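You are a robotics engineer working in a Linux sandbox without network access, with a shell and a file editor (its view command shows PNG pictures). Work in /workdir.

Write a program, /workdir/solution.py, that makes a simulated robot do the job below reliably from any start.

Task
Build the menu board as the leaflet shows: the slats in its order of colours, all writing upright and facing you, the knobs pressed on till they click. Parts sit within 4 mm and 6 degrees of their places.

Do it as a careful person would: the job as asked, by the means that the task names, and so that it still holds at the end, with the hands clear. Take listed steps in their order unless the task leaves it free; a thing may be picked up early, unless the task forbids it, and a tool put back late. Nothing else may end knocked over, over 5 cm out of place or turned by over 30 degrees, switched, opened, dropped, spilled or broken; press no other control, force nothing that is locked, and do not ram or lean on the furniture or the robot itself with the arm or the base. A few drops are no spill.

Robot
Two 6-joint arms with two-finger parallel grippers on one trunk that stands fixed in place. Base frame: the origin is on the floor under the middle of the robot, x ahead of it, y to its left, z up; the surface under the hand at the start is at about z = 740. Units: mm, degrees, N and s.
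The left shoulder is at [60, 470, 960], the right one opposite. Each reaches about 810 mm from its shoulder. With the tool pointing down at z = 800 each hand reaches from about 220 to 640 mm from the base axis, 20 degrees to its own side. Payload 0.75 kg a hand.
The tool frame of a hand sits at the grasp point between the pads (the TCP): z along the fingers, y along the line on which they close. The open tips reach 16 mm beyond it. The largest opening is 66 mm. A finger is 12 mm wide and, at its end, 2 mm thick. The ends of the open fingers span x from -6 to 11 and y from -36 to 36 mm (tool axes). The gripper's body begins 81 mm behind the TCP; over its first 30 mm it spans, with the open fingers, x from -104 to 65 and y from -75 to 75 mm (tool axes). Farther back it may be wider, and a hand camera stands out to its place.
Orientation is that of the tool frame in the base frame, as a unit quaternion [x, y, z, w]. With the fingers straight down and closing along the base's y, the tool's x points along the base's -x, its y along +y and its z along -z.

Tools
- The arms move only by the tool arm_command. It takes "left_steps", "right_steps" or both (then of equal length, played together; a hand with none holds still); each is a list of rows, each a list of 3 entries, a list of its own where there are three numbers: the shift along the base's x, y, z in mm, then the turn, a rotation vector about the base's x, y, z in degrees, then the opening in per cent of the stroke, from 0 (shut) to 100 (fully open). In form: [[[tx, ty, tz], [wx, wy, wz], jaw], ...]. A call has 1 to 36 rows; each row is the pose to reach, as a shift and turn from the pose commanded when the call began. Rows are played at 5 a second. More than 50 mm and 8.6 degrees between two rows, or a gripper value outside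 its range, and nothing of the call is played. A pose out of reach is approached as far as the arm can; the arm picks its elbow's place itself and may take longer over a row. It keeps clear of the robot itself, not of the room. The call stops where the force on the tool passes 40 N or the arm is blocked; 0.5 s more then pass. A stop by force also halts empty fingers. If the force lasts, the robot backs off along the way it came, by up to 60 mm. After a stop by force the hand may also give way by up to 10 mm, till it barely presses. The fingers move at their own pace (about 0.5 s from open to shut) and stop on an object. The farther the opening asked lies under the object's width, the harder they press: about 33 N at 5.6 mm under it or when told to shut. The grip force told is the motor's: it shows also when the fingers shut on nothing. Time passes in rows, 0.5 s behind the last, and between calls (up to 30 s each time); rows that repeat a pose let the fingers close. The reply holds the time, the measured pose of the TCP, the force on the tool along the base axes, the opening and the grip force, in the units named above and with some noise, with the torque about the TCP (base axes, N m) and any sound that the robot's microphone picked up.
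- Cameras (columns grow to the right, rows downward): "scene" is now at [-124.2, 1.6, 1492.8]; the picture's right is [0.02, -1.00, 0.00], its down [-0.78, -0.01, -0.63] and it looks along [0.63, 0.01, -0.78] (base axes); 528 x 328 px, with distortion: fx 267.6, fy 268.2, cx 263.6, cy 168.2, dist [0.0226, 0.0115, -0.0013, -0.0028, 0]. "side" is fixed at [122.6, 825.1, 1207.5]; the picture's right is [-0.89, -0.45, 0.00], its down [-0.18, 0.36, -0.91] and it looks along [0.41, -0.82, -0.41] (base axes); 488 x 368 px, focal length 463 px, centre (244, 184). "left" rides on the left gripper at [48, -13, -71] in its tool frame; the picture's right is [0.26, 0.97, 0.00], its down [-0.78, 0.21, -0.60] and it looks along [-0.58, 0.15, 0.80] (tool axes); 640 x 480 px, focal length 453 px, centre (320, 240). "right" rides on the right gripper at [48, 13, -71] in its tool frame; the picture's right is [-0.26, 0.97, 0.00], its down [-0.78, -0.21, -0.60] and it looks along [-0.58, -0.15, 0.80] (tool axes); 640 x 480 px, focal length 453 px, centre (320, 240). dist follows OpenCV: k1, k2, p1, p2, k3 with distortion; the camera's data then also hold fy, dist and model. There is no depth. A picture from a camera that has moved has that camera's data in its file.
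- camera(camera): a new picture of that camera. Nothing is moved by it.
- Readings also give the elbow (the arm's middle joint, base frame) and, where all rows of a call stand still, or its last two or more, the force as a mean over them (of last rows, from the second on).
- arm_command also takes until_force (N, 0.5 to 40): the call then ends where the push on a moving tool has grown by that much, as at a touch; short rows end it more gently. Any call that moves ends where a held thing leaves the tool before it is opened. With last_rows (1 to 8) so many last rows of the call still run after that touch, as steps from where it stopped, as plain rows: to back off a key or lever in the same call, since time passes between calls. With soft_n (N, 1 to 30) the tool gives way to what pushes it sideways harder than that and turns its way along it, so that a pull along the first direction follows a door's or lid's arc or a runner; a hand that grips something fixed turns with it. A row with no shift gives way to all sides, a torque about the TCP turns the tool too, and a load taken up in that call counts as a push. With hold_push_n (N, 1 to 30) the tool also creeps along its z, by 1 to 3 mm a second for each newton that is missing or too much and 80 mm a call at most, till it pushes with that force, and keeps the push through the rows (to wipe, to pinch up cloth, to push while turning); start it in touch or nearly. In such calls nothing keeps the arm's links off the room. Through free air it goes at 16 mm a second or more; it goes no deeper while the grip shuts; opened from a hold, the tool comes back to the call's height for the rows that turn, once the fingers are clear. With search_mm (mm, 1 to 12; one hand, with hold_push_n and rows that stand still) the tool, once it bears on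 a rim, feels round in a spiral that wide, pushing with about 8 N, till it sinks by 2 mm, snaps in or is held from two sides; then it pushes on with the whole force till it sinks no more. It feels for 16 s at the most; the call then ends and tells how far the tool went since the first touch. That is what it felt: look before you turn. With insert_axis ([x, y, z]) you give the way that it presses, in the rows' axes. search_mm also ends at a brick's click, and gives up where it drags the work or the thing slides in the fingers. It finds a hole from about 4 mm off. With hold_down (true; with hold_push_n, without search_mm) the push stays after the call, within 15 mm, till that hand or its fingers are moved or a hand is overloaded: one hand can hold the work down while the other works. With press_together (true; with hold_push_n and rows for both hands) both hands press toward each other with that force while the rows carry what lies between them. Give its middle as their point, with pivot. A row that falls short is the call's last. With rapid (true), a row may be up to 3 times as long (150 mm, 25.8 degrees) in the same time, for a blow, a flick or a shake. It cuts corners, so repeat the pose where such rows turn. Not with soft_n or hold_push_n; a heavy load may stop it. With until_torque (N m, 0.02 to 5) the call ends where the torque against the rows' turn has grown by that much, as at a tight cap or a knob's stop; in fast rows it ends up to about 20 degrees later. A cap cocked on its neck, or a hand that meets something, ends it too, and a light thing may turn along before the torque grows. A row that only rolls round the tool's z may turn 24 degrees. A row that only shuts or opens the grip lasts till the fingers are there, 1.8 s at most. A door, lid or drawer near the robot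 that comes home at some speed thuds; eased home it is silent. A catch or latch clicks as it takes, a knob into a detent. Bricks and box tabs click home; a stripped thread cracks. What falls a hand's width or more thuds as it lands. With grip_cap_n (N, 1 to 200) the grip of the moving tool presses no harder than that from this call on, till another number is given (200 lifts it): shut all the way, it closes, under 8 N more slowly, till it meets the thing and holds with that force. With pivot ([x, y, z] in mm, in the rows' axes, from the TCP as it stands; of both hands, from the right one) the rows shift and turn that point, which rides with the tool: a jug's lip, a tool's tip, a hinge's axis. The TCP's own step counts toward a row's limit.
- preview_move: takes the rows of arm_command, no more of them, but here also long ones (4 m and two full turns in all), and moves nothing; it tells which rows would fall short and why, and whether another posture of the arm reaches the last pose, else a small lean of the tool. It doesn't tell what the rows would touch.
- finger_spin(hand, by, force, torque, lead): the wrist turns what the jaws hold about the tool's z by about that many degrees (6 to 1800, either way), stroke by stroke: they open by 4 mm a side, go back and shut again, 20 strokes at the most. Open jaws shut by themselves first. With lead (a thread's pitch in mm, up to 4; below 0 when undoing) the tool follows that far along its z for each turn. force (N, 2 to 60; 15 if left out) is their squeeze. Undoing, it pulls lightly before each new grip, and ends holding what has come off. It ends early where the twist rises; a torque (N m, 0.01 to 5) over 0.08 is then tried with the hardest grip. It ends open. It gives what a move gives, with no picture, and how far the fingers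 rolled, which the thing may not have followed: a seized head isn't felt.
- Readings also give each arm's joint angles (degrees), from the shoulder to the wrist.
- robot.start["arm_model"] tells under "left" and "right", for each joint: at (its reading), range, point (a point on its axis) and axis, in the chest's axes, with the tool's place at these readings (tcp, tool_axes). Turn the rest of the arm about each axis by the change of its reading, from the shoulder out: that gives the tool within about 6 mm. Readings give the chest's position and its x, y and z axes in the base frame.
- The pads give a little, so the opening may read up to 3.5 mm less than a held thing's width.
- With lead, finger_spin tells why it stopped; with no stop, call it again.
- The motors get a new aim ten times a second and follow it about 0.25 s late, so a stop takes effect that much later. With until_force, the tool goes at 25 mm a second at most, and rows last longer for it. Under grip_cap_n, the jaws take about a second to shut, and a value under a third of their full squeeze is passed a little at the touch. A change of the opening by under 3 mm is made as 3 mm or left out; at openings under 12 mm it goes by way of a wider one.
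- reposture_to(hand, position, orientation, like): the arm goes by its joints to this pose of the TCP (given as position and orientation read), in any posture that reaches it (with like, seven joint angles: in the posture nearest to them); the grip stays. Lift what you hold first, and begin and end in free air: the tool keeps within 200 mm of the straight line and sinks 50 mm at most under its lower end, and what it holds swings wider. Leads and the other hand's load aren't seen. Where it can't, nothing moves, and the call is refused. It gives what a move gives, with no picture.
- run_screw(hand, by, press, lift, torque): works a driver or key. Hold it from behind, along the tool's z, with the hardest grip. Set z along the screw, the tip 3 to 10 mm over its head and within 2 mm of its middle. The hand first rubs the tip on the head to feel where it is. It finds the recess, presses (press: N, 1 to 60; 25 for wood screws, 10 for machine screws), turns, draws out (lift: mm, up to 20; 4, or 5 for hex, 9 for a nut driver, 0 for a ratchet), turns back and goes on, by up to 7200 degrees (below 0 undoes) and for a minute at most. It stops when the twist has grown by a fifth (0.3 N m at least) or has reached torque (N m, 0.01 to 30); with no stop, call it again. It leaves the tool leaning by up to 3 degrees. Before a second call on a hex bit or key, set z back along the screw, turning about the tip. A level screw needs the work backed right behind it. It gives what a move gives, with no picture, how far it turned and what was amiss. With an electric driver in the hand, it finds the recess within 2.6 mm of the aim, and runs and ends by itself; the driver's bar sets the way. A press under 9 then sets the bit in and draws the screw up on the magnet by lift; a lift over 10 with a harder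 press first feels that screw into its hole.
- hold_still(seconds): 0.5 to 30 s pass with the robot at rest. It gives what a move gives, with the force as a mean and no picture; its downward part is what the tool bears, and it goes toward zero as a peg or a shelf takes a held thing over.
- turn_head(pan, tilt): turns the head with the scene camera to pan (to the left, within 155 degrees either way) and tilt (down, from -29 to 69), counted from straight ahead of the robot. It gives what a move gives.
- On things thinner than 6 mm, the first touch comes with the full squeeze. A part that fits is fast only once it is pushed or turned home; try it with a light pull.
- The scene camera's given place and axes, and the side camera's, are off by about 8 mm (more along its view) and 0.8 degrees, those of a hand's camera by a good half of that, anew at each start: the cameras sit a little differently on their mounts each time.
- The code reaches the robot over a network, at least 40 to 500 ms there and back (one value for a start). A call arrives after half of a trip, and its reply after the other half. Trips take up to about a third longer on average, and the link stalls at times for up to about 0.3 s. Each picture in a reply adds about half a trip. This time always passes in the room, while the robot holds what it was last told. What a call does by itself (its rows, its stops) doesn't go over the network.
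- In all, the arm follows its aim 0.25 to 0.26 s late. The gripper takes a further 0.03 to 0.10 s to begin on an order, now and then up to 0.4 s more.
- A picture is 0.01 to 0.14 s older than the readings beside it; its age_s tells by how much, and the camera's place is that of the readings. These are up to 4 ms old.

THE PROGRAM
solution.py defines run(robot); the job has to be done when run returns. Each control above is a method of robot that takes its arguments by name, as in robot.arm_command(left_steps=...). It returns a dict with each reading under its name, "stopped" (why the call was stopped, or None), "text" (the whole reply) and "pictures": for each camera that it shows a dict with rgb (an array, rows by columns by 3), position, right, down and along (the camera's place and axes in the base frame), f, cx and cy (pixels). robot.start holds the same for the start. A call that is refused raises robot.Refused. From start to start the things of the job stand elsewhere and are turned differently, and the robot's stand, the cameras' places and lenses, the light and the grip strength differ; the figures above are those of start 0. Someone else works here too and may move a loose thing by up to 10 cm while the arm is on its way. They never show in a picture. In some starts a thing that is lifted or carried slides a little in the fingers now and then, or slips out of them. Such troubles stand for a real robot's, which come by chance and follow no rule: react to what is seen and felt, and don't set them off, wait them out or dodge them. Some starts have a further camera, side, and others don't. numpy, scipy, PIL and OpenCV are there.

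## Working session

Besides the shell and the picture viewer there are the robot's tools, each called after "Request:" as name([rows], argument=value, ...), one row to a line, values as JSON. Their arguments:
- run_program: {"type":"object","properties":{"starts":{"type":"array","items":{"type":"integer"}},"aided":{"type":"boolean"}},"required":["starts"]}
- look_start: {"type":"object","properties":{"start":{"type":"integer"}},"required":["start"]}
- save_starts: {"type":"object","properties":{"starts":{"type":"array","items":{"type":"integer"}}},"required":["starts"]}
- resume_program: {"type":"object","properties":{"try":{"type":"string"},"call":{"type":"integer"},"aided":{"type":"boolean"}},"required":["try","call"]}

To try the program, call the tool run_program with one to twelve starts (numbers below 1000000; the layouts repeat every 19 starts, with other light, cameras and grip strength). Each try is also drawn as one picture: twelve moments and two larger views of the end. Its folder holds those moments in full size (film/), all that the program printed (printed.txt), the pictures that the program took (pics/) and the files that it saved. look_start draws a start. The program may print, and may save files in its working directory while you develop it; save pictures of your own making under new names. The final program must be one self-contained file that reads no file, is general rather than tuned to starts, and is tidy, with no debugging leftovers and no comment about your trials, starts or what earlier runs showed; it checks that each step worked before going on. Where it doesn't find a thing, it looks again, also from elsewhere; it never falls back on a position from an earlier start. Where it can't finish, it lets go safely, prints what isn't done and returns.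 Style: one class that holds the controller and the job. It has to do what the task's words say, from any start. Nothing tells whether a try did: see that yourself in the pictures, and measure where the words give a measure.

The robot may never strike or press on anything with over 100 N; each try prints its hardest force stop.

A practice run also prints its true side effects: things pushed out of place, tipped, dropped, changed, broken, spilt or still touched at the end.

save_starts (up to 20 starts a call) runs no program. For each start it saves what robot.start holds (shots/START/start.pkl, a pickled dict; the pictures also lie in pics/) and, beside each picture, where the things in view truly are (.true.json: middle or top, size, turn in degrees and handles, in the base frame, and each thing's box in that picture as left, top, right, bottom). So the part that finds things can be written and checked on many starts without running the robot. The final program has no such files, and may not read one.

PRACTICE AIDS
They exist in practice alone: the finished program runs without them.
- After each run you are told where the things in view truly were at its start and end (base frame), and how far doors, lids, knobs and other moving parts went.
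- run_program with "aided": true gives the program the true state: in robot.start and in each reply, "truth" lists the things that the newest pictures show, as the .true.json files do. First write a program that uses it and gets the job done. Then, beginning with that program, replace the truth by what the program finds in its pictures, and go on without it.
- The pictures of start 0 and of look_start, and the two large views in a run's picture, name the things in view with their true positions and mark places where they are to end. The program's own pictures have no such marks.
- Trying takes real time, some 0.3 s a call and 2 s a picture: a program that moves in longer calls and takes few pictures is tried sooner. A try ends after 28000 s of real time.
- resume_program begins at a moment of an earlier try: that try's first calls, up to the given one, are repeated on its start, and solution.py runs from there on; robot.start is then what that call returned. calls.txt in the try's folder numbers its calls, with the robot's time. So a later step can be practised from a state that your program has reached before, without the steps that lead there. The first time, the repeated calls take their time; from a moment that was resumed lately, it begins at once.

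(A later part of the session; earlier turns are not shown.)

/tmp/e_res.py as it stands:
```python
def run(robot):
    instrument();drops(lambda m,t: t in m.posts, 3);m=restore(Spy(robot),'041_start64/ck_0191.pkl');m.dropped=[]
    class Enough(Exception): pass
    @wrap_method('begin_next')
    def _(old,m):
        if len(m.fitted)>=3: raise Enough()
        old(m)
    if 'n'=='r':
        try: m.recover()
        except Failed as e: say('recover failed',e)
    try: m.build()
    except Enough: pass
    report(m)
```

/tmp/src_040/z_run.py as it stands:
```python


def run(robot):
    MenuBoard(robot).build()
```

```bash
cd /workdir; ls; ls dev; cat dev/res.sh; cat dev/build.py; sed -n 1,200p dev/harness.py; wc -l src/*
```

```text
dev
pics
runs
shots
solution.py
src
start0
a.jpg
a.png
b.png
ba.py
base.py
build.py
c.png
cal0.pkl
cal3.pkl
cal6.pkl
e1.py
e10.py
e11.py
e12.py
e13.py
e14.py
e2.py
e3.py
e3lib.py
e4.py
e5.py
e6.py
e7.py
e8.py
e9.py
ed.py
f.sh
fing.pkl
g.sh
geo.py
harness.py
kin.py
mock.py
mount0.pkl
mount3.pkl
mount6.pkl
o0.txt
o3.txt
o6.txt
ov.py
pp.py
replay.py
res.sh
shapes.py
sheet.py
solution_v1.py
t1.py
t10.py
t11.py
t12.py
t13.py
t14.py
t15.py
t16.py
t17.py
t18.py
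t19.py
t2.py
t20.py
t21.py
t22.py
t23.py
t24.py
t25.py
t26.py
t27.py
t28.py
t3.py
t4.py
t40.py
t41.py
t42.py
t43.py
t44.py
t45.py
t46.py
t5.py
t50.py
t51.py
t52.py
t6.py
t7.py
t8.py
t9.py
#!/bin/bash
# res.sh 027_start0/ck_0560.pkl [r] [drop condition] [seed] [stop after n fitted] : builds a program that resumes from a checkpoint
cat > /tmp/e_res.py <<F
def run(robot):
    instrument();drops(lambda m,t: ${3:-False}, ${4:-0});m=restore(Spy(robot),'$1');m.dropped=[]
    class Enough(Exception): pass
    @wrap_method('begin_next')
    def _(old,m):
        if len(m.fitted)>=${5:-99}: raise Enough()
        old(m)
    if '$2'=='r':
        try: m.recover()
        except Failed as e: say('recover failed',e)
    try: m.build()
    except Enough: pass
    report(m)
F
python3 /workdir/dev/build.py /tmp/e_res.py
import sys,glob,re
parts=sorted(glob.glob('/workdir/src/[a-y]_*.py'))
s=''.join(open(p).read() for p in parts)
if len(sys.argv)>1: s+=open('/workdir/dev/harness.py').read()+open(sys.argv[1]).read()
else:
    s=re.sub(r'(?m)^ +print\("(GUESS|FALLEN|READ|COLOURS|ORDER| +GONE| +press| +drag| +way)".*\n','',s)+open('/workdir/src/z_run.py').read()
s=s.replace('\n\n\n    # ---','\n\n    # ---')
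compile(s,'solution.py','exec')
open('/workdir/solution.py','w').write(s)
print(len(s.split('\n')),'lines')


# ================================================================= development harness
import json, pickle, time, sys, os
LOG = open('log.txt', 'w') if __name__ != 'offline' else sys.stdout
say = print
def print(*a, **k):
    say(*a, **k, file=LOG); LOG.flush()
import types
sys.modules['sol'] = types.ModuleType('sol'); sys.modules['sol'].Record = Record; Record.__module__ = 'sol'
np.set_printoptions(precision=2, suppress=True, linewidth=200)


SPY = [None]; VERBOSE = False
class Spy:
    def __init__(self, robot):
        SPY[0] = self
        self._r = robot; self.start = robot.start; self.Refused = robot.Refused; self.n = 0; self.truth = {}; self.last = robot.start

    def __getattr__(self, name):
        f = getattr(self._r, name)
        def call(**k):
            self.n += 1
            r = f(**k)
            if name != 'camera': self.last = r
            if r.get('truth') is not None and name == 'camera': self.truth = r['truth']
            extra = [l for l in r['text'].split('\n') if not l.startswith(('t:', 'left_', 'right_', 'chest', 'head pan', 'truth')) and l.strip() and 'allow a turn' not in l and 'every row is' not in l and 'stops so far' not in l]
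            if extra and name != 'camera': print('   [%d %s]' % (self.n, name), ' | '.join(extra)[:400])
            return r
        return call


def overlay(m, view, name):
    im = cv2.resize(np.uint8(view.rgb[:, :, ::-1]), None, fx=1 if view.hand else 2, fy=1 if view.hand else 2, interpolation=cv2.INTER_CUBIC)
    k = 1 if view.hand else 2
    things = m.things + view.fingers
    e = m.expected_edges(view, things, m.x)
    if len(e.owner):
        px = project(view, e.points)[0]; off = edge_offsets(view, e, px, np.full(len(px), 3.))
        for p, o in zip(px, off):
            q = ((p + .5) * k - .5) * 16
            cv2.circle(im, (int(q[0]), int(q[1])), 18, (0, 0, 255) if np.isnan(o) else (0, 255, 0) if abs(o) < 1.2 else (255, 0, 255), -1, cv2.LINE_AA, 4)
    cv2.imwrite(name + '.jpg', im)


def from_truth(m, things):
    by = {}
    for t in things: by.setdefault(t['name'], []).append(t)
    T = lambda t: frame(t['centre'], rot(t['yaw'] * DEG * Z))
    flat = spread((3, 3, 0.1), (0.05, 0.05, 1.5))
    m.foot = m.add('foot', None, T(by['menu board foot'][0]), flat); m.rail = m.add('rail', None, T(by['top rail'][0]), flat)
    m.knobs = [m.add('knob', None, T(t), flat) for t in by['post knob']]
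    m.posts = [m.add('post', None, T(t), flat) for t in by['grooved post']]
    m.slats = {(n, c): m.add(n, None, T(t), spread((3, 3, 0.2), (0.7, 0.1, 1.5)), c) for n in ('dish', 'price') for t, c in zip(by[n + ' slat'], (YELLOW, BLUE, RED, GREEN))}
    for n, k in (('dish rack', 'dish slat'), ('price rack', 'price slat'), ('post rack', 'grooved post')):
        c = np.mean([t['centre'] for t in by[k]], 0); c[2] = 740
        m.add(n, None, frame(c, rot(by[k][0]['yaw'] * DEG * Z)), flat)


def show(T):
    return '%s yaw %.1f tilt %.1f' % (T[:3, 3].round(1), heading(T) / DEG, np.arccos(np.clip(T[2, 2], -1, 1)) / DEG)



def checkpoint(m, name):
    d = {k: v for k, v in vars(m).items() if k != 'robot'}
    d['reading'] = {k: v for k, v in d['reading'].items() if k != 'pictures'}
    pickle.dump((m.robot.n, d), open('ck_%s.pkl' % name, 'wb'))


def restore(r, path, cls=None):
    m = (cls or MenuBoard).__new__(cls or MenuBoard); r.n, d = pickle.load(open('/workdir/runs/' + path, 'rb')); vars(m).update(d); m.robot = r
    if not hasattr(m, 'fitted'): m.fitted = []; m.heard = ''; m.front = min(apply(m.where(t), corners_of(t.solids))[:, 0].min() for t in m.things)
    if not hasattr(m, 'parts'):
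        m.parts = [*m.posts, *m.slats, m.rail, *m.knobs]
        for t in set(m.things + m.parts): t.fallen = False; t.read = True; t.solids = shape(t.kind, t.paint)
    if not hasattr(m, 'shifted'): m.shifted = collections.Counter()
    if not hasattr(m, 'pressed'):
        m.pressed = {}; m.setbacks = 0
        for h in m.hands: h.plan = None
    return m


def corners(m, t):
    p = np.vstack([b.points for b in t.solids]); return apply(m.where(t), np.array(list(itertools.product(*zip(p.min(0), p.max(0))))))


def look(m, h, tag=''):
    v = m.picture(h); m.study(v); overlay(m, v, 'v%03d%s' % (m.robot.n, tag))
    print('  look', m.robot.n, h.name if h else 'scene', tag, [(t.kind, int(v.matched[t][0]), int(v.matched[t][1])) for t in m.things if v.matched.get(t, (0, 0))[1] > 9 and (not m.saw(v, t) or t.parent)])
    return v


def true_of(m, name, near=None):
    ts = [t for t in m.robot.truth if t['name'] == name]
    if near is not None: ts = sorted(ts, key=lambda t: np.linalg.norm(np.subtract(t['centre'], near)))[:1]
    return [(t['centre'], t['yaw'], t['tilt']) for t in ts]


def calibrate(m, n=6):
    for h in m.hands:
        T = frame(m.read_pose(h)[:3, 3] + 20 * Z, m.read_pose(h)[:3, :3])
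        m.take_reading(m.robot.reposture_to(hand=h.name, position=T[:3, 3].tolist(), orientation=Rotation.from_matrix(T[:3, :3]).as_quat().tolist())); h.command = T
        v = m.picture(h); m.match(v, [h.tool])
    for h in m.hands: m.travel(h, PARKED, 40)
    for h in m.hands:
        seen = []
        near = [t for t in m.things if t.kind in (('dish rack', 'foot', 'rail') if h is m.left else ('price rack', 'post rack', 'foot'))]
        for i in range(n):
            Q = m.viewpoints(h, corners(m, near[i % 3]), 330 if i < 3 else 250, 50 if i < 3 else 30, seen, 45)
            m.travel(h, Q[0], 45 if i < 3 else 25); seen.append(Q[0])
            v = m.picture(h)
            if i < 2: m.match(v, [h.tool])
            m.study(v)
        m.travel(h, PARKED)


NAMES={'foot':'menu board foot','rail':'top rail','knob':'post knob','post':'grooved post','dish':'dish slat','price':'price slat'}
def truth(m, t):
    T = m.where(t); c = [x for x in m.robot.truth if x['name'] == NAMES.get(t.kind)]
    if not c: return '(no truth)'
    c = min(c, key=lambda x: np.linalg.norm(x['centre'] - T[:3, 3])); return 'true %s yaw %.0f tilt %.0f' % (np.array(c['centre']), c['yaw'], c['tilt'])
def wrap_method(name):
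    def deco(f):
        old = getattr(MenuBoard, name); setattr(MenuBoard, name, lambda m, *a, **k: f(old, m, *a, **k))
    return deco
def instrument():
    @wrap_method('study')
    def _(old, m, v):
        old(m, v)
        if not hasattr(v, 'done'): v.done = 1
        overlay(m, v, 'v%04d' % m.robot.n)
        bad = ' '.join('!%s:%d/%d' % (t.kind, *v.matched[t][:2]) for t in m.things if v.matched.get(t, (0, 0))[1] > 14 and not m.saw(v, t))
        if bad: print('    look', m.robot.n, v.hand.name if v.hand else 'scene', bad)
        return v
    @wrap_method('feel_way')
    def _(old, m, h, goal, entry, aside):
        n = m.robot.n; ok = old(m, h, goal, entry, aside); b = frame(BOTTOM[h.load.kind] * Z)
        print('   feel', m.robot.n, ok, 'steps', m.robot.n - n, aside, (inv(goal @ b) @ m.where(h.load) @ b)[:3, 3] - (0, 0, entry), m.reading[h.name + '_ft_force']); return ok
    @wrap_method('check_load')
    def _(old, m, h):
        t = h.load; a = inv(m.where(h.tool)) @ m.where(t); v = old(m, h); d = frame(np.negative(PADS)) @ inv(m.where(h.tool)) @ m.where(t) @ inv(a) @ frame(PADS)
        if np.linalg.norm(d[:3, 3]) > 1.5 or np.linalg.norm(rotvec(d[:3, :3])) > 2 * DEG: print('   SLID', m.robot.n, t.kind, d[:3, 3], rotvec(d[:3, :3]) / DEG, 'gap', h.gap)
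        if not m.saw(v, t): print('   UNSEEN', m.robot.n, t.kind)
        return v
    def step(old, m, p):
        t = p.thing if isinstance(p, Record) else m.foot
        print('DRAG' if t is m.foot else 'FIT' if p.base is m.foot else 'ASIDE', t.kind, 'call', m.robot.n, 't %.0f' % m.reading['t'], *((p.hand.name, 'cost %.0f low %.0f' % (p.cost, p.low), 'grip', show(p.grip)) if hasattr(p, 'hand') else ()))
        try: old(m, p)
        finally: print('   est', show(m.where(t)), truth(m, t), '| foot', show(m.where(m.foot)), truth(m, m.foot))
    @wrap_method('inch')
    def _(old, m, h, point, shift, yaw=0.):
        local = apply(inv(m.where(h.tool)), [point]); q = h.q; c = inverse(inv(h.shoulder) @ h.command[None])[0]; old(m, h, point, shift, yaw)
        p = h.plan; rim = (m.where(p.base) @ p.place @ frame(BOTTOM[p.thing.kind] * Z))[:3, 3] + p.entry * Z
        print('      inch', h.name, p.thing.kind, 'at', point - rim, 'want', np.array(shift), 'got', apply(m.where(h.tool), local)[0] - point, 'dcmd', (inverse(inv(h.shoulder) @ h.command[None])[0] - c) / DEG, 'dq', (h.q - q) / DEG, 'lag', (c - q) / DEG, 'f', m.reading[h.name + '_ft_force'])
    for name in ('carry', 'drag'): wrap_method(name)(step)
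    @wrap_method('fetch')
    def _(old, m, p):
        print('FETCH call', m.robot.n, p.hand.name, p.shift, show(p.grip), 'skew %.0f' % (np.arcsin(p.grip[2, 1]) / DEG))
        try: old(m, p)
        finally: print('   est', show(m.where(m.rail)), truth(m, m.rail))
    @wrap_method('rake')
    def _(old, m, p):
        print('RAKE call', m.robot.n, p.hand.name, p.shift, show(m.where(p.thing) @ p.tool), 'from', show(m.where(p.thing))); old(m, p)
    @wrap_method('press')
    def _(old, m, t):
        print('PRESS call', m.robot.n); return old(m, t)
    @wrap_method('advance')
    def _(old, m):
        checkpoint(m, '%04d' % m.robot.n); return old(m)
    @wrap_method('recover')
    def _(old, m):
        checkpoint(m, '%04dr' % m.robot.n); print('RECOVER call', m.robot.n); old(m)
    global print
    plain = print
    def print(*a, **k):
        plain(*a, **k)
        if a and str(a[0]) == 'Trouble:': say('@%d' % SPY[0].n, str(a[1]).replace('; the commanded pose is now the measured one', '')[:110])
def report(m):
    say('END fitted', len(m.fitted), 'pressed', list(m.pressed.values()), 'calls', m.robot.n); checkpoint(m, 'end'); m.robot.camera(camera='scene')
def drops(which, seed=0):
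    """Lets go of parts on their way to the foot: which(m, thing) says whether."""
    rng = np.random.default_rng(seed)
    @wrap_method('travel')
    def _(old, m, h, goal, margin=22):
        t = h.load
        if not hasattr(m, 'dropped'): m.dropped = []
        if t and margin == 15 and h.plan.base is m.foot and t not in m.dropped and which(m, t):
            m.dropped.append(t); path = m.route(h, goal, margin); path = path[(len(path) - 1) % 3::3]; k = rng.integers(1, len(path) + 1)
            m.follow(h, path[:k]); say('@%d DROP %s at %s' % (m.robot.n, t.kind, m.where(t)[:3, 3].round()))
            m.set_gap(h, h.gap + 12); m.set_gap(h, 0); raise Failed('dropped on purpose')
        return old(m, h, goal, margin)
    @wrap_method('adopt')
    def _(old, m, t, *a):
        old(m, t, *a); T = m.where(t)
        print('ADOPT call', m.robot.n, t.kind, show(T), 'up', T[2, :3], 'on', t.parent and t.parent.kind, truth(m, t))


class Enough(BaseException): pass
def cap(n):
   574 src/a_geo.py
   210 src/b_est.py
   220 src/c_find.py
   212 src/d_move.py
   285 src/e_hand.py
   200 src/e_lost.py
   312 src/f_foot.py
     4 src/z_run.py
  2017 total
```

```bash
cd /workdir; sed -n 200,240p dev/harness.py; cat src/z_run.py; cat src/f_foot.py; ls runs | tail -12; ls runs/044_start68/*.pkl runs/044_start67/*.pkl
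```

```text
def cap(n):
    @wrap_method('take_reading')
    def _(old, m, r):
        old(m, r)
        if m.robot.n > n: raise Enough()
def early_drops(which, seed=0):
    """Lets go of parts just after they have been lifted."""
    rng = np.random.default_rng(seed)
    @wrap_method('rise')
    def _(old, m, h, height, up=Z):
        t = h.load
        if not hasattr(m, 'dropped'): m.dropped = []
        if t and height == 45 and h.plan.base is m.foot and t not in m.dropped and which(m, t):
            m.dropped.append(t); old(m, h, 38); m.glide(h, frame((*rng.normal(0, 4, 2), 5)) @ m.where(h.tool), learn=False)
            say('@%d DROP %s at %s' % (m.robot.n, t.kind, m.where(t)[:3, 3].round()))
            m.set_gap(h, h.gap + 8); m.set_gap(h, 0); raise Failed('dropped on purpose')
        return old(m, h, height, up)


def run(robot):
    MenuBoard(robot).build()

    # ------------------------------------------------------------ the foot

    FLOOR = grid(range(0, 1000, 5), range(-700, 700, 5), TABLE + 10)
    FOOTPRINTS = {"foot": grid(range(-150, 151, 20), range(-45, 46, 18), 0), "rail": grid(range(-140, 141, 20), (-14, 14), 0)}

    @staticmethod
    def least(room, points):
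        """The least value of a map over FLOOR under each stack of points."""
        cells = ((points[..., :2] - (0, -700)) / 5).round().astype(int).clip(0, (199, 279))
        return room.reshape(200, 280)[cells[..., 0], cells[..., 1]].min(-1)

    def drags(self):
        """Yields ways to drag the foot to where it faces the robot, cheapest first, as lists of steps."""
        T, small, footprint = self.where(self.foot), [self.rail, *self.knobs], self.FOOTPRINTS["foot"]
        fixed = np.minimum(self.room_at(self.FLOOR, [thing for thing in self.things if thing not in (self.foot, *small)]), self.FLOOR[:, 0] - 180)
        maps = [fixed] + [self.room_at(self.FLOOR, [thing]) for thing in small]
        margins = [min(14, self.least(room, apply(T, footprint)) - 1) for room in maps]
        pinches = [Record(hand=hand, end=end, skew=skew, cost=9 + 2 * (pads[2, 2] > -0.999) + 3 * skew,
                          grip=frame((140.35 * end, 0, 6.5 - skew / 8)) @ turn(Y, end * skew * DEG) @ pads @ frame(np.negative(TIPS)))
                   for hand in self.hands for end in (-1, 1) for skew in (0, 13) for pads in fan(0 * Z, (90, -90), (-8, 0, 8))]
        waves, seen = collections.defaultdict(dict), set()

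        def queue(cost, before, pose, pinch):
            key = (pose[0] // 20, pose[1] // 20, round(pose[2] / (2.5 * DEG)) % 144, pinch)
            if key not in seen:
                waves[cost].setdefault(key, Record(pose=pose, pinch=pinch, before=before, swept=before.swept if before else (), paid=False))
        queue(0, None, footing(T), None)
        while waves:
            cost = min(waves)
            wave = collections.defaultdict(list)
            for key, step in waves.pop(cost).items():
                if key not in seen:
                    wave[step.pinch].append((key, step))
            for key, step in wave.pop("site", ()):
                seen.add(key)
                way = [step.before]
                while way[0].before:
                    way.insert(0, way[0].before)
                yield way
            for key, step in wave.pop(None, ()):
                seen.add(key)
                x, y, yaw = step.pose
                if abs(wrap(yaw + np.pi / 2)) < 3.5 * DEG and x > self.front + 10:
                    queue(cost + 1 + int(((x - 385) / (14 if x > 385 else 22)) ** 2 + (y / 20) ** 2), step, step.pose, "site")
                for pinch in pinches:
                    if not (pinch.skew and step.before):  # a skewed pinch only serves to get at a foot that lies far off
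                        queue(cost + pinch.cost, step, step.pose, pinch)
            for pinch, members in wave.items():
                seen.update(key for key, _ in members)
                poses, before = (np.array(values) for values in zip(*((step.pose, step.before.pose) for _, step in members)))
                frames = on_table(*poses.T, 15)
                points = np.concatenate([apply(frames, footprint), apply(on_table(*(poses + before).T / 2, 15), footprint)], 1)
                blocked = np.array([self.least(room, points) < margin for room, margin in zip(maps, margins)])
                q = self.joints(pinch.hand, frames @ pinch.grip)
                leap = np.abs(q - self.joints(pinch.hand, on_table(*before.T, 15) @ pinch.grip)).max(1)
                free = np.flatnonzero(~blocked[0] & (slack(q) > 5 * DEG) & (leap < 1) & (poses[:, 0] > self.front))
                for i in free[self.clearance(pinch.hand, q[free], 27, [self.foot, *small], alone=True) > 9] if len(free) else ():
                    step = members[i][1]
                    hit = tuple(thing for thing, touched in zip(small, blocked[1:, i]) if touched and thing not in step.swept)
                    step.swept, then, yaw = step.swept + hit, cost + 1 + 12 * len(hit), step.pose[2]
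                    spins = [round(yaw / (15 * DEG) + way) * 15 * DEG - yaw for way in (-0.6, 0.6)]
                    for drive, spin in ((-25, 0), (25, 0), (0, spins[0]), (0, spins[1])):
                        queue(then, step, wheeled(step.pose, pinch.end, drive, spin), pinch)
                    queue(then, step, step.pose, None)

    def track_foot(self, hand, held):
        """Looks where the pinched foot has got to."""
        self.attach(self.foot, None, on_table(*footing(self.where(hand.tool) @ inv(held)), 15), spread(0, 0))
        self.loosen(self.foot, spread((2, 2, 0.5), (0.3, 0.3, 3)), self.where(self.foot) @ frame(held[:3, 3]))
        if not self.saw(self.look(hand), self.foot) or hand.gap < 14:
            self.foot.sure = False
            raise Failed("the foot doesn't follow the hand")

    def drag(self, way):
        """Pinches the wall between the foot's end and its hole, and goes along the way as far as this pinch does."""
        pinch = way[1].pinch
        hand, poses = pinch.hand, [step.pose for step in itertools.takewhile(lambda step: step.pinch, way[2:])]
        self.park(self.other(hand))
        self.close_on(hand, self.foot, pinch.grip, 19.3, 27)
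        held = inv(self.where(self.foot)) @ self.where(hand.tool)

        def go(poses):
            tools = np.concatenate([self.where(hand.tool)[None], on_table(*np.transpose(poses), 15) @ held])
            self.follow(hand, self.joints(hand, np.vstack([between(a, b, np.arange(1, 7) / 6) for a, b in zip(tools, tools[1:])])), learn=False)
            self.track_foot(hand, held)
            print("   drag", np.array(poses[-1]) / (1, 1, DEG), show(self.where(self.foot)), self.reading[hand.name + "_ft_force"])
        for first in range(0, len(poses), 4):
            go(poses[first:first + 4])
        aim = poses[-1]
        for _ in range(3):
            miss = wrap(poses[-1][2] - heading(self.where(self.foot)))
            if 1.4 * DEG < abs(miss) < 12 * DEG:
                aim = wheeled(aim, pinch.end, 0, miss)
                go([aim])
        self.glide(hand, self.where(self.foot) @ held, learn=False)
        self.set_gap(hand, 27)
        self.rise(hand, 50)
        self.lay_flat(self.foot)
        self.sight(self.foot, hand)

    # ------------------------------------------------------------ the job

    def steps(self):
        """For each part in the leaflet's order: the things that will do, and the frames on the foot that they may take."""
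        steps = [(self.posts, frame((x, 0, 88)) @ turn(Z, (0, np.pi))) for x in HOLES]
        for (level, paint), (kind, x) in itertools.product(enumerate(self.order), (("dish", -39.5), ("price", 84.5))):
            steps.append(([slat for slat in self.slats if (slat.kind, slat.paint) == (kind, paint)], frame([(x, 0, 31 + 32 * level)])))
        return steps + [([self.rail], frame([(0, 0, 157)]))] + [(self.knobs, frame((x, 0, 183)) @ turn(Z, np.arange(8) * np.pi / 4)) for x in HOLES]

    def way_to_fit(self, things, places, spare=3.5):
        """The best plan, or None, to fit one of these things."""
        entry = RIM[things[0].kind] - BOTTOM[things[0].kind] - places[0, 2, 3]
        plans = (self.way_to_move(thing, self.foot, places, entry, spare) for thing in things if thing.parent is not self.foot)
        return min(filter(None, plans), key=lambda plan: plan.cost, default=None)

    @contextlib.contextmanager
    def in_thought(self):
        """What is rearranged within this is put back afterwards."""
        x, P, places = self.x.copy(), self.P.copy(), [(thing, thing.parent, thing.pose) for thing in self.things]
        try:
            yield
        finally:
            self.x, self.P = x, P
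            for thing, parent, pose in places:
                thing.parent, thing.pose = parent, pose

    def rehearse(self, site, only=None):
        """The parts that couldn't be fitted with the foot at `site`; with `only`, no other part is tried."""
        stuck = []
        with self.in_thought():
            self.attach(self.foot, None, on_table(*site, 15), spread(0, 0))
            for things, places in self.steps()[len(self.fitted):]:
                if only in things:
                    return [] if self.way_to_fit([only], places) else [only]
                plan = None if only else self.way_to_fit(things, places)
                thing = plan.thing if plan else next(thing for thing in things if thing.parent is not self.foot)
                stuck += [] if plan else [thing]
                self.attach(thing, self.foot, places[0], spread(0, 0))
        return stuck

    def room_for(self, thing):
        """A map over FLOOR of the room that the other things and the table's edges leave."""
        x, y = self.FLOOR.T[:2]
        return np.minimum(self.room_at(self.FLOOR, [other for other in self.things if other is not thing]), np.minimum(x - self.front, 520 - np.abs(y)) + 18)

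    def way_to_clear(self, thing, poses):
        """A plan, or None, to lay a part off the foot's way through `poses`, on a spot from which it can be fitted later."""
        room, rest = self.room_for(thing), settled(thing.solids, frame(R=self.where(thing)[:3, :3]))
        long = thing not in self.knobs or rest[2, 2] < 0.5
        with self.in_thought():
            for pose in poses:
                self.attach(self.foot, None, on_table(*pose, 15), spread(0, 0))
                room = np.minimum(room, self.room_at(self.FLOOR, [self.foot]) - 10)
        spots = np.array(list(itertools.product(range(230, 620, 15), range(-510, 511, 15), np.arange(0, 360, 15 if long else 360) * DEG)))
        frames = on_table(*spots.T, -TABLE) @ rest
        room = self.least(room, apply(frames, thing_balls(thing.solids, 30)[:, :3]))
        reach = cdist(spots[:, :2], [hand.shoulder[:2, 3] for hand in self.hands]).min(1)
        far = np.linalg.norm(spots[:, :2] - self.where(thing)[:2, 3], axis=1)
        cost = np.where(room > 16, np.abs(reach - 400) / 8 + far / 30 - np.minimum(room, 45), np.inf)
        for _ in range(60):
            k = cost.argmin()
            if np.isinf(cost[k]):
                break
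            cost[(np.linalg.norm(spots[:, :2] - spots[k, :2], axis=1) < 40) & (np.abs(wrap(spots[:, 2] - spots[k, 2])) < 20 * DEG)] = np.inf
            plan = self.way_to_move(thing, None, frames[k] @ turn(Z, np.arange(1 if long else 8) * np.pi / 4), 0, 2)
            with self.in_thought():
                self.attach(thing, None, frames[k], spread(0, 0))
                if plan and not self.rehearse(poses[-1], thing):
                    return plan
        return None

    def way_to_fetch(self):
        """A plan, or None, to slide the rail to where it is easier to reach, with any pinch that gets at it."""
        start, shifts, plans = self.where(self.rail), grid(range(-100, 101, 10), range(-100, 101, 10), 0), []
        grips = np.vstack([fan((x, 0, 4 + abs(skew) / 6), (0, 180), range(-50, 51, 10)) @ turn(X, skew * DEG) @ frame(np.negative(PADS))
                           for x in range(-120, 121, 40) for skew in range(-28, 29, 4)])
        room = self.least(self.room_for(self.rail), apply(start, self.FOOTPRINTS["rail"]) + np.linspace(0, shifts, 8)[:, :, None])
        shifts = shifts[room.min(0) > min(room[0, 0] - 1, 22)]
        for hand in self.hands:
            awkward = np.abs(cdist(start[:2, 3] + np.vstack([shifts, 0 * Z])[:, :2], [hand.shoulder[:2, 3]])[:, 0] - 400)
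            if awkward.min() < awkward[-1] - 20:
                shift = shifts[awkward.argmin()]
                q = np.array([self.joints(hand, frame(p) @ start @ grips) for p in (55 * Z, 0 * Z, shift / 2, shift, shift + 50 * Z)])
                cost = strain(q).mean(0) + 50 * (1 + grips[:, 2, 2]) + 150 * np.abs(grips[:, 2, 1]) + self.random.uniform(0, 4 * self.setbacks, len(grips))
                plans += [Record(cost=cost[i] + awkward.min(), hand=hand, grip=grips[i], shift=shift)
                          for i in sorted(np.flatnonzero(slack(q).min(0) > 2 * DEG), key=cost.__getitem__)[:80]
                          if self.clearance(hand, q[:, i], 44, [self.rail], alone=True).min() > 2]
        return min(plans, key=lambda plan: plan.cost, default=None)

    def fetch(self, plan):
        """Slides the rail along the table."""
        hand = plan.hand
        self.park(self.other(hand))
        self.close_on(hand, self.rail, plan.grip, 29.5, 44)
        self.glide(hand, frame(plan.shift) @ self.where(self.rail) @ plan.grip, learn=False)
        self.attach(self.rail, None, self.where(hand.tool) @ inv(plan.grip), spread(0, 0))
        self.set_gap(hand, 44)
        self.rise(hand, 50)
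        self.lay_flat(self.rail)
        self.sight(self.rail, hand)

    def make_way(self, things, poses):
        """An action with its plan, or None, that gets one of these parts off the foot's way through `poses`, or within reach."""
        for thing in things:
            if thing.parent is None and self.shifted[thing] < 6:
                move = self.carry, self.way_to_move(thing, None, self.where(thing)[None], 0, 2) and self.way_to_clear(thing, poses)
                if not move[1] and thing is self.rail:
                    move = self.fetch, self.way_to_fetch()
                if not move[1] and thing.fallen:
                    move = self.rake, self.way_to_rake(thing)
                if move[1]:
                    self.shifted[thing] += 1
                    return move
        return None

    def prospects(self):
        """Yields ways for the foot, each with the parts to be shifted first; at last also ways that leave some part out of reach."""
        rest = []
        for way in itertools.islice(self.drags(), 25):
            stuck = self.rehearse(way[-1].pose)
            print("  way", len(way), np.array(way[-1].pose) / (1, 1, DEG), "strokes", sum(not s.pinch for s in way) - 1, [t.kind for t in way[-1].swept], [t.kind for t in stuck])
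            rest.append((len(stuck), way))
            if all(thing.parent is None for thing in stuck):
                yield way, stuck or way[-1].swept
        for _, way in sorted(rest, key=lambda entry: entry[0]):
            yield way, way[-1].swept

    def next_move(self):
        """What brings the foot nearer to a site where the board can be built: an action with its plan, or None once it is there."""
        for way, in_way in self.prospects():
            if not in_way:
                return (self.drag, way) if len(way) > 1 else None
            move = self.make_way(in_way, [step.pose for step in way])
            if move:
                return move
        raise Failed("no site for the foot")

    def begin_next(self):
        """Moves the foot, or what is in its way, till it faces the robot; after that, fits the next part."""
        self.review()
        move = None if self.fitted else self.next_move()
        if not move:
            things, places = self.steps()[len(self.fitted)]
            plan = self.way_to_fit(things, places, 1)
            move = (self.carry, plan) if plan else self.make_way(things, [footing(self.where(self.foot))])
            if not move:
                raise Failed(f"no way to fit the {things[0].kind}")
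        move[0](move[1])

    def advance(self):
        """Does the next thing that the job needs."""
        laden = next((hand for hand in self.hands if hand.load), None)
        unchecked = next((thing for thing in self.group(self.foot)[1:] if thing not in self.fitted), None)
        knob = next((thing for thing in self.fitted if thing in self.knobs and thing not in self.pressed), None)
        if self.front is None:
            self.survey()
        elif laden and self.setbacks % 3 == 0:
            return self.put_back(laden)
        elif laden:
            self.carry(laden.plan)
        elif unchecked:
            self.check_fit(unchecked)
        elif knob:
            self.pressed[knob] = bool(self.heard) or self.press(knob)
        else:
            self.begin_next()
        self.setbacks = 0

    def back_off(self, hand):
        """Gets a hand up and away after a failed step, and notes a part that it has lost."""
        thing, plan = hand.load, hand.plan
        if thing and not self.grips(hand, plan.width):
            hand.load = None
            self.lose(thing, [plan.home, (plan.base, plan.place)])
        if not hand.load and hand.jaw == 0 and hand.gap > 3:
            self.set_gap(hand, hand.gap + 8)
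        if self.clearance(hand, hand.q[None], alone=True)[0] < 25:
            self.rise(hand, 40)
        self.take_command(hand)

    def recover(self):
        """Gets the hands clear after a failed step, and looks at everything anew."""
        for step in (self.back_off, self.park):
            for hand in self.hands:
                step(hand)
        self.review()

    def attempt(self, step, *arguments):
        """Runs a step, and tells whether it worked."""
        try:
            step(*arguments)
        except (Failed, ValueError, self.robot.Refused) as trouble:
            print("Trouble:", trouble)
            self.setbacks += 1
            return False
        return True

    def build(self):
        """Works through the job, leaves the hands empty and clear, and says how far it got."""
        worked = True
        for _ in range(85):
            if len(self.pressed) < len(HOLES) and self.setbacks < 8:
                worked = (worked or self.attempt(self.recover)) and self.attempt(self.advance)
        for hand in self.hands:
            if hand.load and not self.attempt(self.put_back, hand) and hand.load:
                self.attempt(self.set_down, hand)
            if not self.attempt(self.park, hand) and self.attempt(self.back_off, hand):
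                self.attempt(self.park, hand)
        missing = collections.Counter(part.kind for part in self.parts if part not in self.fitted)
        undone = [f"{count} x {kind} not fitted" for kind, count in missing.items()] + ["a knob has not clicked"] * list(self.pressed.values()).count(False)
        print("Not done: " + "; ".join(undone) if undone else "The menu board is built.")
039_start65
039_start66
040_start61
040_start64
040_start66
041_start64
042_start64
043_start64
044_start67
044_start68
044_start69
044_start70
runs/044_start67/ck_0000.pkl
runs/044_start67/ck_0078.pkl
runs/044_start67/ck_0101.pkl
runs/044_start67/ck_0124.pkl
runs/044_start67/ck_0159.pkl
runs/044_start67/ck_0181.pkl
runs/044_start67/ck_0219.pkl
runs/044_start67/ck_0221.pkl
runs/044_start67/ck_0258.pkl
runs/044_start67/ck_0260.pkl
runs/044_start67/ck_0275r.pkl
runs/044_start67/ck_0327r.pkl
runs/044_start67/ck_0378r.pkl
runs/044_start67/ck_0428r.pkl
runs/044_start67/ck_0480r.pkl
runs/044_start67/ck_0530r.pkl
runs/044_start67/ck_0581r.pkl
runs/044_start67/ck_end.pkl
runs/044_start68/ck_0000.pkl
runs/044_start68/ck_0059.pkl
runs/044_start68/ck_0082.pkl
runs/044_start68/ck_0113.pkl
runs/044_start68/ck_0115.pkl
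runs/044_start68/ck_0147.pkl
runs/044_start68/ck_0149.pkl
runs/044_start68/ck_0184.pkl
runs/044_start68/ck_0186.pkl
runs/044_start68/ck_0218.pkl
runs/044_start68/ck_0223.pkl
runs/044_start68/ck_0239r.pkl
runs/044_start68/ck_0261.pkl
runs/044_start68/ck_0302.pkl
runs/044_start68/ck_0307.pkl
runs/044_start68/ck_0339.pkl
runs/044_start68/ck_0341.pkl
runs/044_start68/ck_0375.pkl
runs/044_start68/ck_0377.pkl
runs/044_start68/ck_0393r.pkl
runs/044_start68/ck_0409.pkl
runs/044_start68/ck_0454.pkl
runs/044_start68/ck_0462r.pkl
runs/044_start68/ck_0469.pkl
runs/044_start68/ck_0477r.pkl
runs/044_start68/ck_0485.pkl
runs/044_start68/ck_0493r.pkl
runs/044_start68/ck_0500.pkl
runs/044_start68/ck_0508r.pkl
runs/044_start68/ck_0530.pkl
runs/044_start68/ck_0539.pkl
runs/044_start68/ck_0561.pkl
runs/044_start68/ck_0584.pkl
runs/044_start68/ck_0607.pkl
runs/044_start68/ck_0630.pkl
runs/044_start68/ck_0656.pkl
runs/044_start68/ck_0670r.pkl
runs/044_start68/ck_0674.pkl
runs/044_start68/ck_0675r.pkl
runs/044_start68/ck_0679.pkl
runs/044_start68/ck_0680r.pkl
runs/044_start68/ck_0684.pkl
runs/044_start68/ck_0685r.pkl
runs/044_start68/ck_0689.pkl
runs/044_start68/ck_0690r.pkl
runs/044_start68/ck_0694.pkl
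runs/044_start68/ck_0695r.pkl
runs/044_start68/ck_0699.pkl
runs/044_start68/ck_0700r.pkl
runs/044_start68/ck_0704.pkl
runs/044_start68/ck_end.pkl
```

```bash
cd /workdir; cat src/e_hand.py
```

```text
    # ------------------------------------------------------------ handling

    def look(self, hand=None):
        return self.study(self.picture(hand))

    def park(self, hand):
        if np.abs(hand.q - PARKED).max() > 6 * DEG:
            self.travel(hand, PARKED)

    def way_to_move(self, thing, base, places, entry, spare):
        """The best plan, or None, to take the thing to one of the `places` on `base`, which it enters from `entry` mm above,
        with `spare` mm of room and as many degrees left to the joints."""
        start, slat = self.where(thing), thing in self.slats
        flat = bool(start[2, 2] < 0.7)
        pads, price, width = holds(thing.kind, flat)
        goals, grips, opening = self.where(base) @ places, pads @ frame(np.negative(PADS)), width + (12 if thing.fallen else 18)
        least = 3 if base else 9  # the room needed at the goal; on the table it is judged that much higher up
        heights = np.linspace(entry + (55 if slat else 30), 0, 24 if slat else 4) + (0 if base else least)
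        needed = heights > entry - (18 if flat else 32) if slat else heights >= 0
        options, most = [], 0 if thing in self.posts or thing.fallen else 16 if slat and self.setbacks else 8
        for hand in self.hands:
            over = self.joints(hand, (frame(np.outer(heights[needed][[0, -1]], Z))[:, None, None] @ goals[:, None] @ grips).reshape(-1, 4, 4))
            over = over.reshape(2, len(goals), -1, 6)
            for skew in range(-most, most + 1, 4):
                takes = start @ pads @ turn(X, skew * DEG) @ frame(np.negative(PADS))
                q = np.array([self.joints(hand, frame(lift * Z) @ takes) for lift in (5 * thing.fallen, HOVER[thing.kind])])
                cost = (strain(q).sum(0) + strain(over).sum(0)) / 4 + 3 * abs(skew) + 25 * (2 + grips[:, 2, 2] + takes[:, 2, 2]) + price
                cost = cost + 100 * takes[:, 2, 1] ** 2 + self.random.uniform(0, 4 * self.setbacks, len(grips))
                fit = (np.minimum(slack(q).min(0), slack(over).min(0)) > spare * DEG) & (takes[:, 2, 2] < -0.3) & (np.abs(takes[:, 2, 1]) < 0.55)
                fit &= price < (35 if base and slat else np.inf)  # held far from its middle, a slat tips when it is let go
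                options += [(cost[k, i], hand, k, i, takes[i], q[:, i]) for k, i in np.argwhere(fit)]
        best, at_goal, at_start = None, {}, {}
        for cost, hand, k, i, take, q in sorted(options, key=lambda option: option[0])[:600]:
            if best and cost > best.cost:
                break
            if q.tobytes() not in at_start:
                at_start[q.tobytes()] = self.clearance(hand, q, opening, laden=False, alone=True).min()
            room_at_start = at_start[q.tobytes()]
            if room_at_start > spare and (hand, k, i) not in at_goal:
                column = self.joints(hand, frame(np.outer(heights, Z)) @ goals[k] @ grips[i])
                room = self.clearance(hand, column, width + 9, [thing], laden=False, alone=True)
                at_goal[hand, k, i] = np.minimum.accumulate(np.where(slack(column) > 0, room, 0))
            if room_at_start > spare and at_goal[hand, k, i][needed][-1] > least:
                low = heights[at_goal[hand, k, i] > least][-1]
                cost += 0.5 * low + 1.5 * max(7 - room_at_start, 0)
                if not best or cost < best.cost:
                    best = Record(cost=cost, thing=thing, hand=hand, base=base, place=places[k], grip=grips[i], take=inv(start) @ take,
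                                  width=width, opening=opening, entry=entry, top=heights[0], low=low, flat=flat)
        return best

    def spot(self, view, thing):
        """Matches a thing, and what it stands in, near where it was. Where it shows next to no outline itself, the things that it is
        together with stand in for it. From so near one hole looks like the next, so a wider search waits for a view from farther off."""
        root = thing.parent or thing
        for shift, angle in ((1.5, 0.7), (8, 4)):
            self.loosen(root, spread((shift, shift, 0), (0, 0, angle)), level(self.where(root)))
            if shift > 2 and not self.setbacks:
                break
            plain = self.study(view).matched.get(thing, (0, 0))[1] > 25
            if root not in view.slid and any(self.saw(view, member) for member in ([thing] if plain else self.group(root))):
                return
        self.miss(thing)

    def close_on(self, hand, thing, grip, width, opening):
        """Brings the open hand down on the thing, looking on the way, and shuts it."""
        self.set_gap(hand, opening)
        hover = HOVER[thing.kind]
        self.travel(hand, self.joints(hand, (frame(hover * Z) @ self.where(thing) @ grip)[None])[0], 15)
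        self.loosen(thing, spread((1, 0.5, 0), (0, 0, 0.4)))
        for height in (hover - 28, 11):
            view = self.picture(hand)
            if height == 11 or len(self.expected_edges(view, self.group(thing.parent or thing), self.x).owner) > 25:  # a leaning hand sees it late
                self.spot(view, thing)
            self.glide(hand, frame(height * Z) @ self.where(thing) @ grip)
        self.glide(hand, self.where(thing) @ grip, learn=thing is not self.foot)
        self.set_gap(hand, 0)
        if not self.grips(hand, width):
            raise Failed(f"the fingers missed the {thing.kind}")

    @staticmethod
    def grips(hand, width):
        return -3.5 < hand.gap - width < 2.5

    def take(self, plan):
        """Closes the hand on the thing and lifts it."""
        hand, thing = plan.hand, plan.thing
        self.close_on(hand, thing, plan.take, plan.width, plan.opening)
        tool, rack = self.where(hand.tool), thing.parent
        plan.home = rack, inv(self.where(rack)) @ self.where(thing)
        self.attach(thing, hand.tool, self.squared(inv(tool) @ self.where(thing), plan.grip), spread(0.2, 0.2))
        self.loosen(thing, spread((1, 0.2, 1), (0.2, 1, 0.3)), tool @ frame(PADS))
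        if rack:
            self.loosen(rack, spread((2.5, 2.5, 0), (0, 0, 1.2)))
        hand.load, hand.plan, self.heard = thing, plan, ""
        self.rise(hand, 45)
        self.check_load(hand)

    @staticmethod
    def squared(pose, grip):
        """The pose in the hand that a thing at `pose` takes once the flat pads have centred it."""
        error = frame(np.negative(PADS)) @ pose @ grip @ frame(PADS)
        return frame(PADS) @ frame(error[:3, 3] * (1, 0, 1), rot(rotvec(error[:3, :3]) * Y)) @ frame(np.negative(PADS)) @ inv(grip)

    def check_load(self, hand):
        """Feels that the thing is still held, and looks how it sits in the fingers now. A long slide must fit clearly better than none."""
        def good_after(slide, pivot):
            self.loosen(thing, spread((slide, 0.05, slide), (0.05, pivot, 0.05)), self.where(hand.tool) @ frame(PADS))
            return self.study(view).matched.get(thing, (0,))[0]
        for eye in hand.plan.eyes:
            view, thing = self.picture(eye), hand.load
            if not self.grips(hand, hand.plan.width):
                raise Failed(f"the {thing.kind} has slipped out")
            unmoved = good_after(0.4, 0.7)
            for slide, pivot in ((3, 4), (13 if thing.kind == "post" else 7, 10)):
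                if not self.saw(view, thing):
                    before = self.x.copy(), self.P.copy(), dict(view.matched)
                    if good_after(slide, pivot) < 1.3 * unmoved + 4 or not self.saw(view, thing):
                        self.x, self.P, view.matched = before
        return view

    def over(self, plan, height):
        """The tool's frame that brings its load so high over its place."""
        return frame(height * Z) @ self.where(plan.base) @ plan.place @ inv(self.where(plan.thing)) @ self.where(plan.hand.tool)

    def feel_way(self, hand, goal, entry, aside):
        """Sinks the load in small steps, kept over its seat; tells whether it went past the rim."""
        thing, bottom = hand.load, frame(BOTTOM[hand.load.kind] * Z)
        rim = (goal @ bottom)[:3, 3] + (*aside, entry)
        ordered = (self.where(thing) @ bottom)[2, 3] - rim[2]
        for _ in range(16):
            T = self.where(thing) @ bottom
            error = T[:3, 3] - rim
            if error[2] < -3.5 or (ordered < -6 and error[2] < -2.2):
                return True
            if ordered < -7:
                break
            step = 0.6 if 1 < error[2] < 4.5 and np.hypot(*error[:2]) > 0.7 else 2.2
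            yaw = 0.0 if thing.kind == "knob" else wrap(heading(goal) - heading(T))
            self.inch(hand, T[:3, 3], (*(-0.65 * error[:2]), -step), 0.6 * yaw)
            ordered = min(ordered, max(error[2], 0) + 2) - step if error[2] > 1.5 else ordered - step
        return False

    def seat(self, plan):
        """Lowers the load into its place, trying a little aside where it meets the rim."""
        hand, thing, base = plan.hand, plan.thing, plan.base
        if thing in self.slats:
            self.glide(hand, self.over(plan, plan.entry + 43))
        for attempt in range(7):
            self.glide(hand, self.over(plan, plan.entry + 16))
            self.check_load(hand)
            self.glide(hand, self.over(plan, plan.entry + 8))
            aside = self.where(base)[:2, :2] @ (0.7 * np.sqrt(attempt) * np.array([1.3 * np.cos(2.6 * attempt), 0.8 * np.sin(2.6 * attempt)]))
            if self.feel_way(hand, self.where(base) @ plan.place, plan.entry, aside):
                self.check_load(hand)
                T = inv(self.where(base) @ plan.place) @ self.where(thing)
                if T[2, 2] > np.cos(2.5 * DEG) and T[2, 3] < plan.entry - 1.5:
                    self.park(self.other(hand))
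                    self.glide(hand, self.over(plan, plan.low or -3), step=5, learn=False)
                    return
            self.rise(hand, 22)
            self.check_load(hand)
        base.sure = False
        raise Failed(f"the {thing.kind} doesn't go in")

    def lay_flat(self, thing):
        """The thing is now taken to rest on the table where it is; a fallen one may lean on something."""
        now = self.where(thing)
        T = settled(thing.solids, now)
        leaning = thing.fallen and misfit(thing.solids, now, T) > 3.5 and self.room_round(thing, T[None])[0] < 1
        self.attach(thing, None, now if leaning else T, spread(2, 4) if leaning else spread(0, 1.5 * (thing.fallen and thing in self.knobs)))
        self.loosen(thing, spread((3, 3, 0.1), (0.05, 0.05, 2)), level(T))

    def sight(self, thing, hand, limit=np.inf):
        """Looks at a thing from where the hand is, then from elsewhere; tells whether it is within `limit` mm of where it was left."""
        for attempt in range(3):
            view = self.view_of(apply(self.where(thing), corners_of(thing.solids)), 200, low=25) if attempt else self.look(hand)
            x, y, z = self.x[thing.slot][:3]
            if self.saw(view, thing) and max(abs(x), abs(y), z) < limit:
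                return
        self.miss(thing)

    def carry(self, plan):
        """Takes a part to its place, which is on the foot, in a rack or on the table."""
        hand, thing, base, plan.eyes = plan.hand, plan.thing, plan.base, [plan.hand]
        self.park(self.other(hand))
        if not hand.load:
            self.take(plan)
        self.travel(hand, self.joints(hand, self.over(plan, plan.top)[None])[0], 15)
        view = self.check_load(hand)
        if base:
            shown = [self.saw(view, member) for member in self.group(base) if view.matched.get(member, (0, 0))[1] > 25]
            if shown and not any(shown):
                self.spot(view, base)
            if not thing.read and not self.right_way_up(plan):
                return self.put_back(hand)
            if plan.flat:
                self.watch(plan)
            self.seat(plan)
        else:
            for height in (10, -2):
                self.glide(hand, self.over(plan, height), step=5, learn=height > 0)
        edgewise = base and plan.flat and thing in self.slats  # it would seesaw on the lower finger, or be drawn out of a groove by it
        self.set_gap(hand, plan.width + (2.5 if edgewise else 9))
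        hand.load = None
        if base:
            self.attach(thing, base, plan.place, spread((0.6, 0.5, 3), (0.3, 0.7, 1.5 if thing.kind == "post" else 0.2)))
        else:
            self.lay_flat(thing)
        if edgewise:
            self.rise(hand, 30, -np.sign(plan.grip[1, 2]) * self.where(thing)[:3, 1])
        self.rise(hand, plan.top - plan.low)
        if base is not self.foot:
            thing.sure = not thing.fallen
            self.sight(thing, hand)

    def rise(self, hand, height, up=Z):
        """Draws the hand straight away, as far as the arm reaches."""
        frames = frame(np.outer(np.linspace(0, height, int(height / 12) + 2)[1:], up)) @ self.where(hand.tool)
        path = self.joints(hand, frames)
        path = path[np.minimum.accumulate(slack(path)) > -3 * DEG]
        if len(path):
            self.follow(hand, path, learn=False)

    def check_fit(self, thing):
        """Sees that a part which has been let go on the foot sits in its place."""
        self.sight(thing, min(self.hands, key=lambda hand: apart(self.where(hand.tool), self.where(thing))[0]), 3)
        self.attach(thing, self.foot, thing.pose, spread((0.5, 0.4, 0.2), (0.15, 0.15, 1.5 if thing.kind == "post" else 0.2)))
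        self.fitted.append(thing)

    def put_back(self, hand):
        """Returns the load to where it came from."""
        plan = hand.plan
        plan.base, plan.place = plan.home
        plan.entry = 0 if not plan.base else 20 if plan.thing in self.posts else 10
        plan.top, plan.low = plan.entry + 55, 0
        self.carry(plan)

    def set_down(self, hand):
        """Lowers the load onto whatever is under it, and lets go."""
        path = self.joints(hand, frame(np.outer(np.arange(0, -400, -4), Z)) @ self.where(hand.tool))
        path = path[np.minimum.accumulate(np.minimum(self.clearance(hand, path), slack(path))) > 0]
        if len(path):
            self.follow(hand, path[(len(path) - 1) % 4::4])
        self.set_gap(hand, hand.gap + 10)
        self.attach(hand.load, None, self.where(hand.load), spread(0, 0))
        hand.load = None
        self.rise(hand, 60)

    def touch(self, hand, thing, tool):
        """Brings the shut fingertips down to just over a thing, with the tool at `tool` in the thing's frame."""
        self.park(self.other(hand))
        self.set_gap(hand, 0)
        self.travel(hand, self.joints(hand, (frame(35 * Z) @ self.where(thing) @ tool)[None])[0], 15)
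        self.look(hand)
        for height in (10, 1):
            self.glide(hand, frame(height * Z) @ self.where(thing) @ tool, step=5, learn=height > 5)

    def press(self, knob):
        """Pushes on a knob with shut fingertips, harder step by step, and tells whether it clicked."""
        (tools, corner), options = pokes(12.6 * Z), []
        for hand in self.hands:
            q = np.array([self.joints(hand, frame(height * Z) @ self.where(knob) @ tools) for height in (-10, 40)])
            free = (slack(q).min(0) > 2 * DEG) & (self.clearance(hand, q[1], 0, alone=True) > 15)
            cost = strain(q).mean(0) + 150 * (1 + tools[:, 2, 2]) + self.random.uniform(0, 4 * self.setbacks, len(tools))
            options += [(cost[i], hand, tools[i], corner[i]) for i in np.flatnonzero(free)]
        if not options:
            raise Failed("no hand can press the knob")
        _, hand, tool, tip = min(options, key=lambda option: option[0])
        self.touch(hand, knob, tool)
        touch, commands = self.where(hand.tool), []
        while not self.heard and len(commands) < 16 and np.linalg.norm(self.reading[hand.name + "_ft_force"]) < 37:
            now = self.where(hand.tool)
            error = (apply(now, [tip]) - apply(touch, [tip]))[0]
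            commands.append(hand.command)
            about = frame(apply(hand.command, [tip])[0])
            righted = about @ frame(R=rot(0.6 * rotvec(touch[:3, :3] @ now[:3, :3].T))) @ inv(about) @ hand.command
            self.send(hand, [frame((-0.8 * error[0], -0.8 * error[1], -4)) @ righted] * 3)
            print("   press", len(commands), error, self.reading[hand.name + "_ft_force"], self.heard)
        self.send(hand, commands[::-1])
        self.rise(hand, 40)
        if not self.heard and self.setbacks < 3:
            raise Failed("a knob didn't click")
        return bool(self.heard)
```

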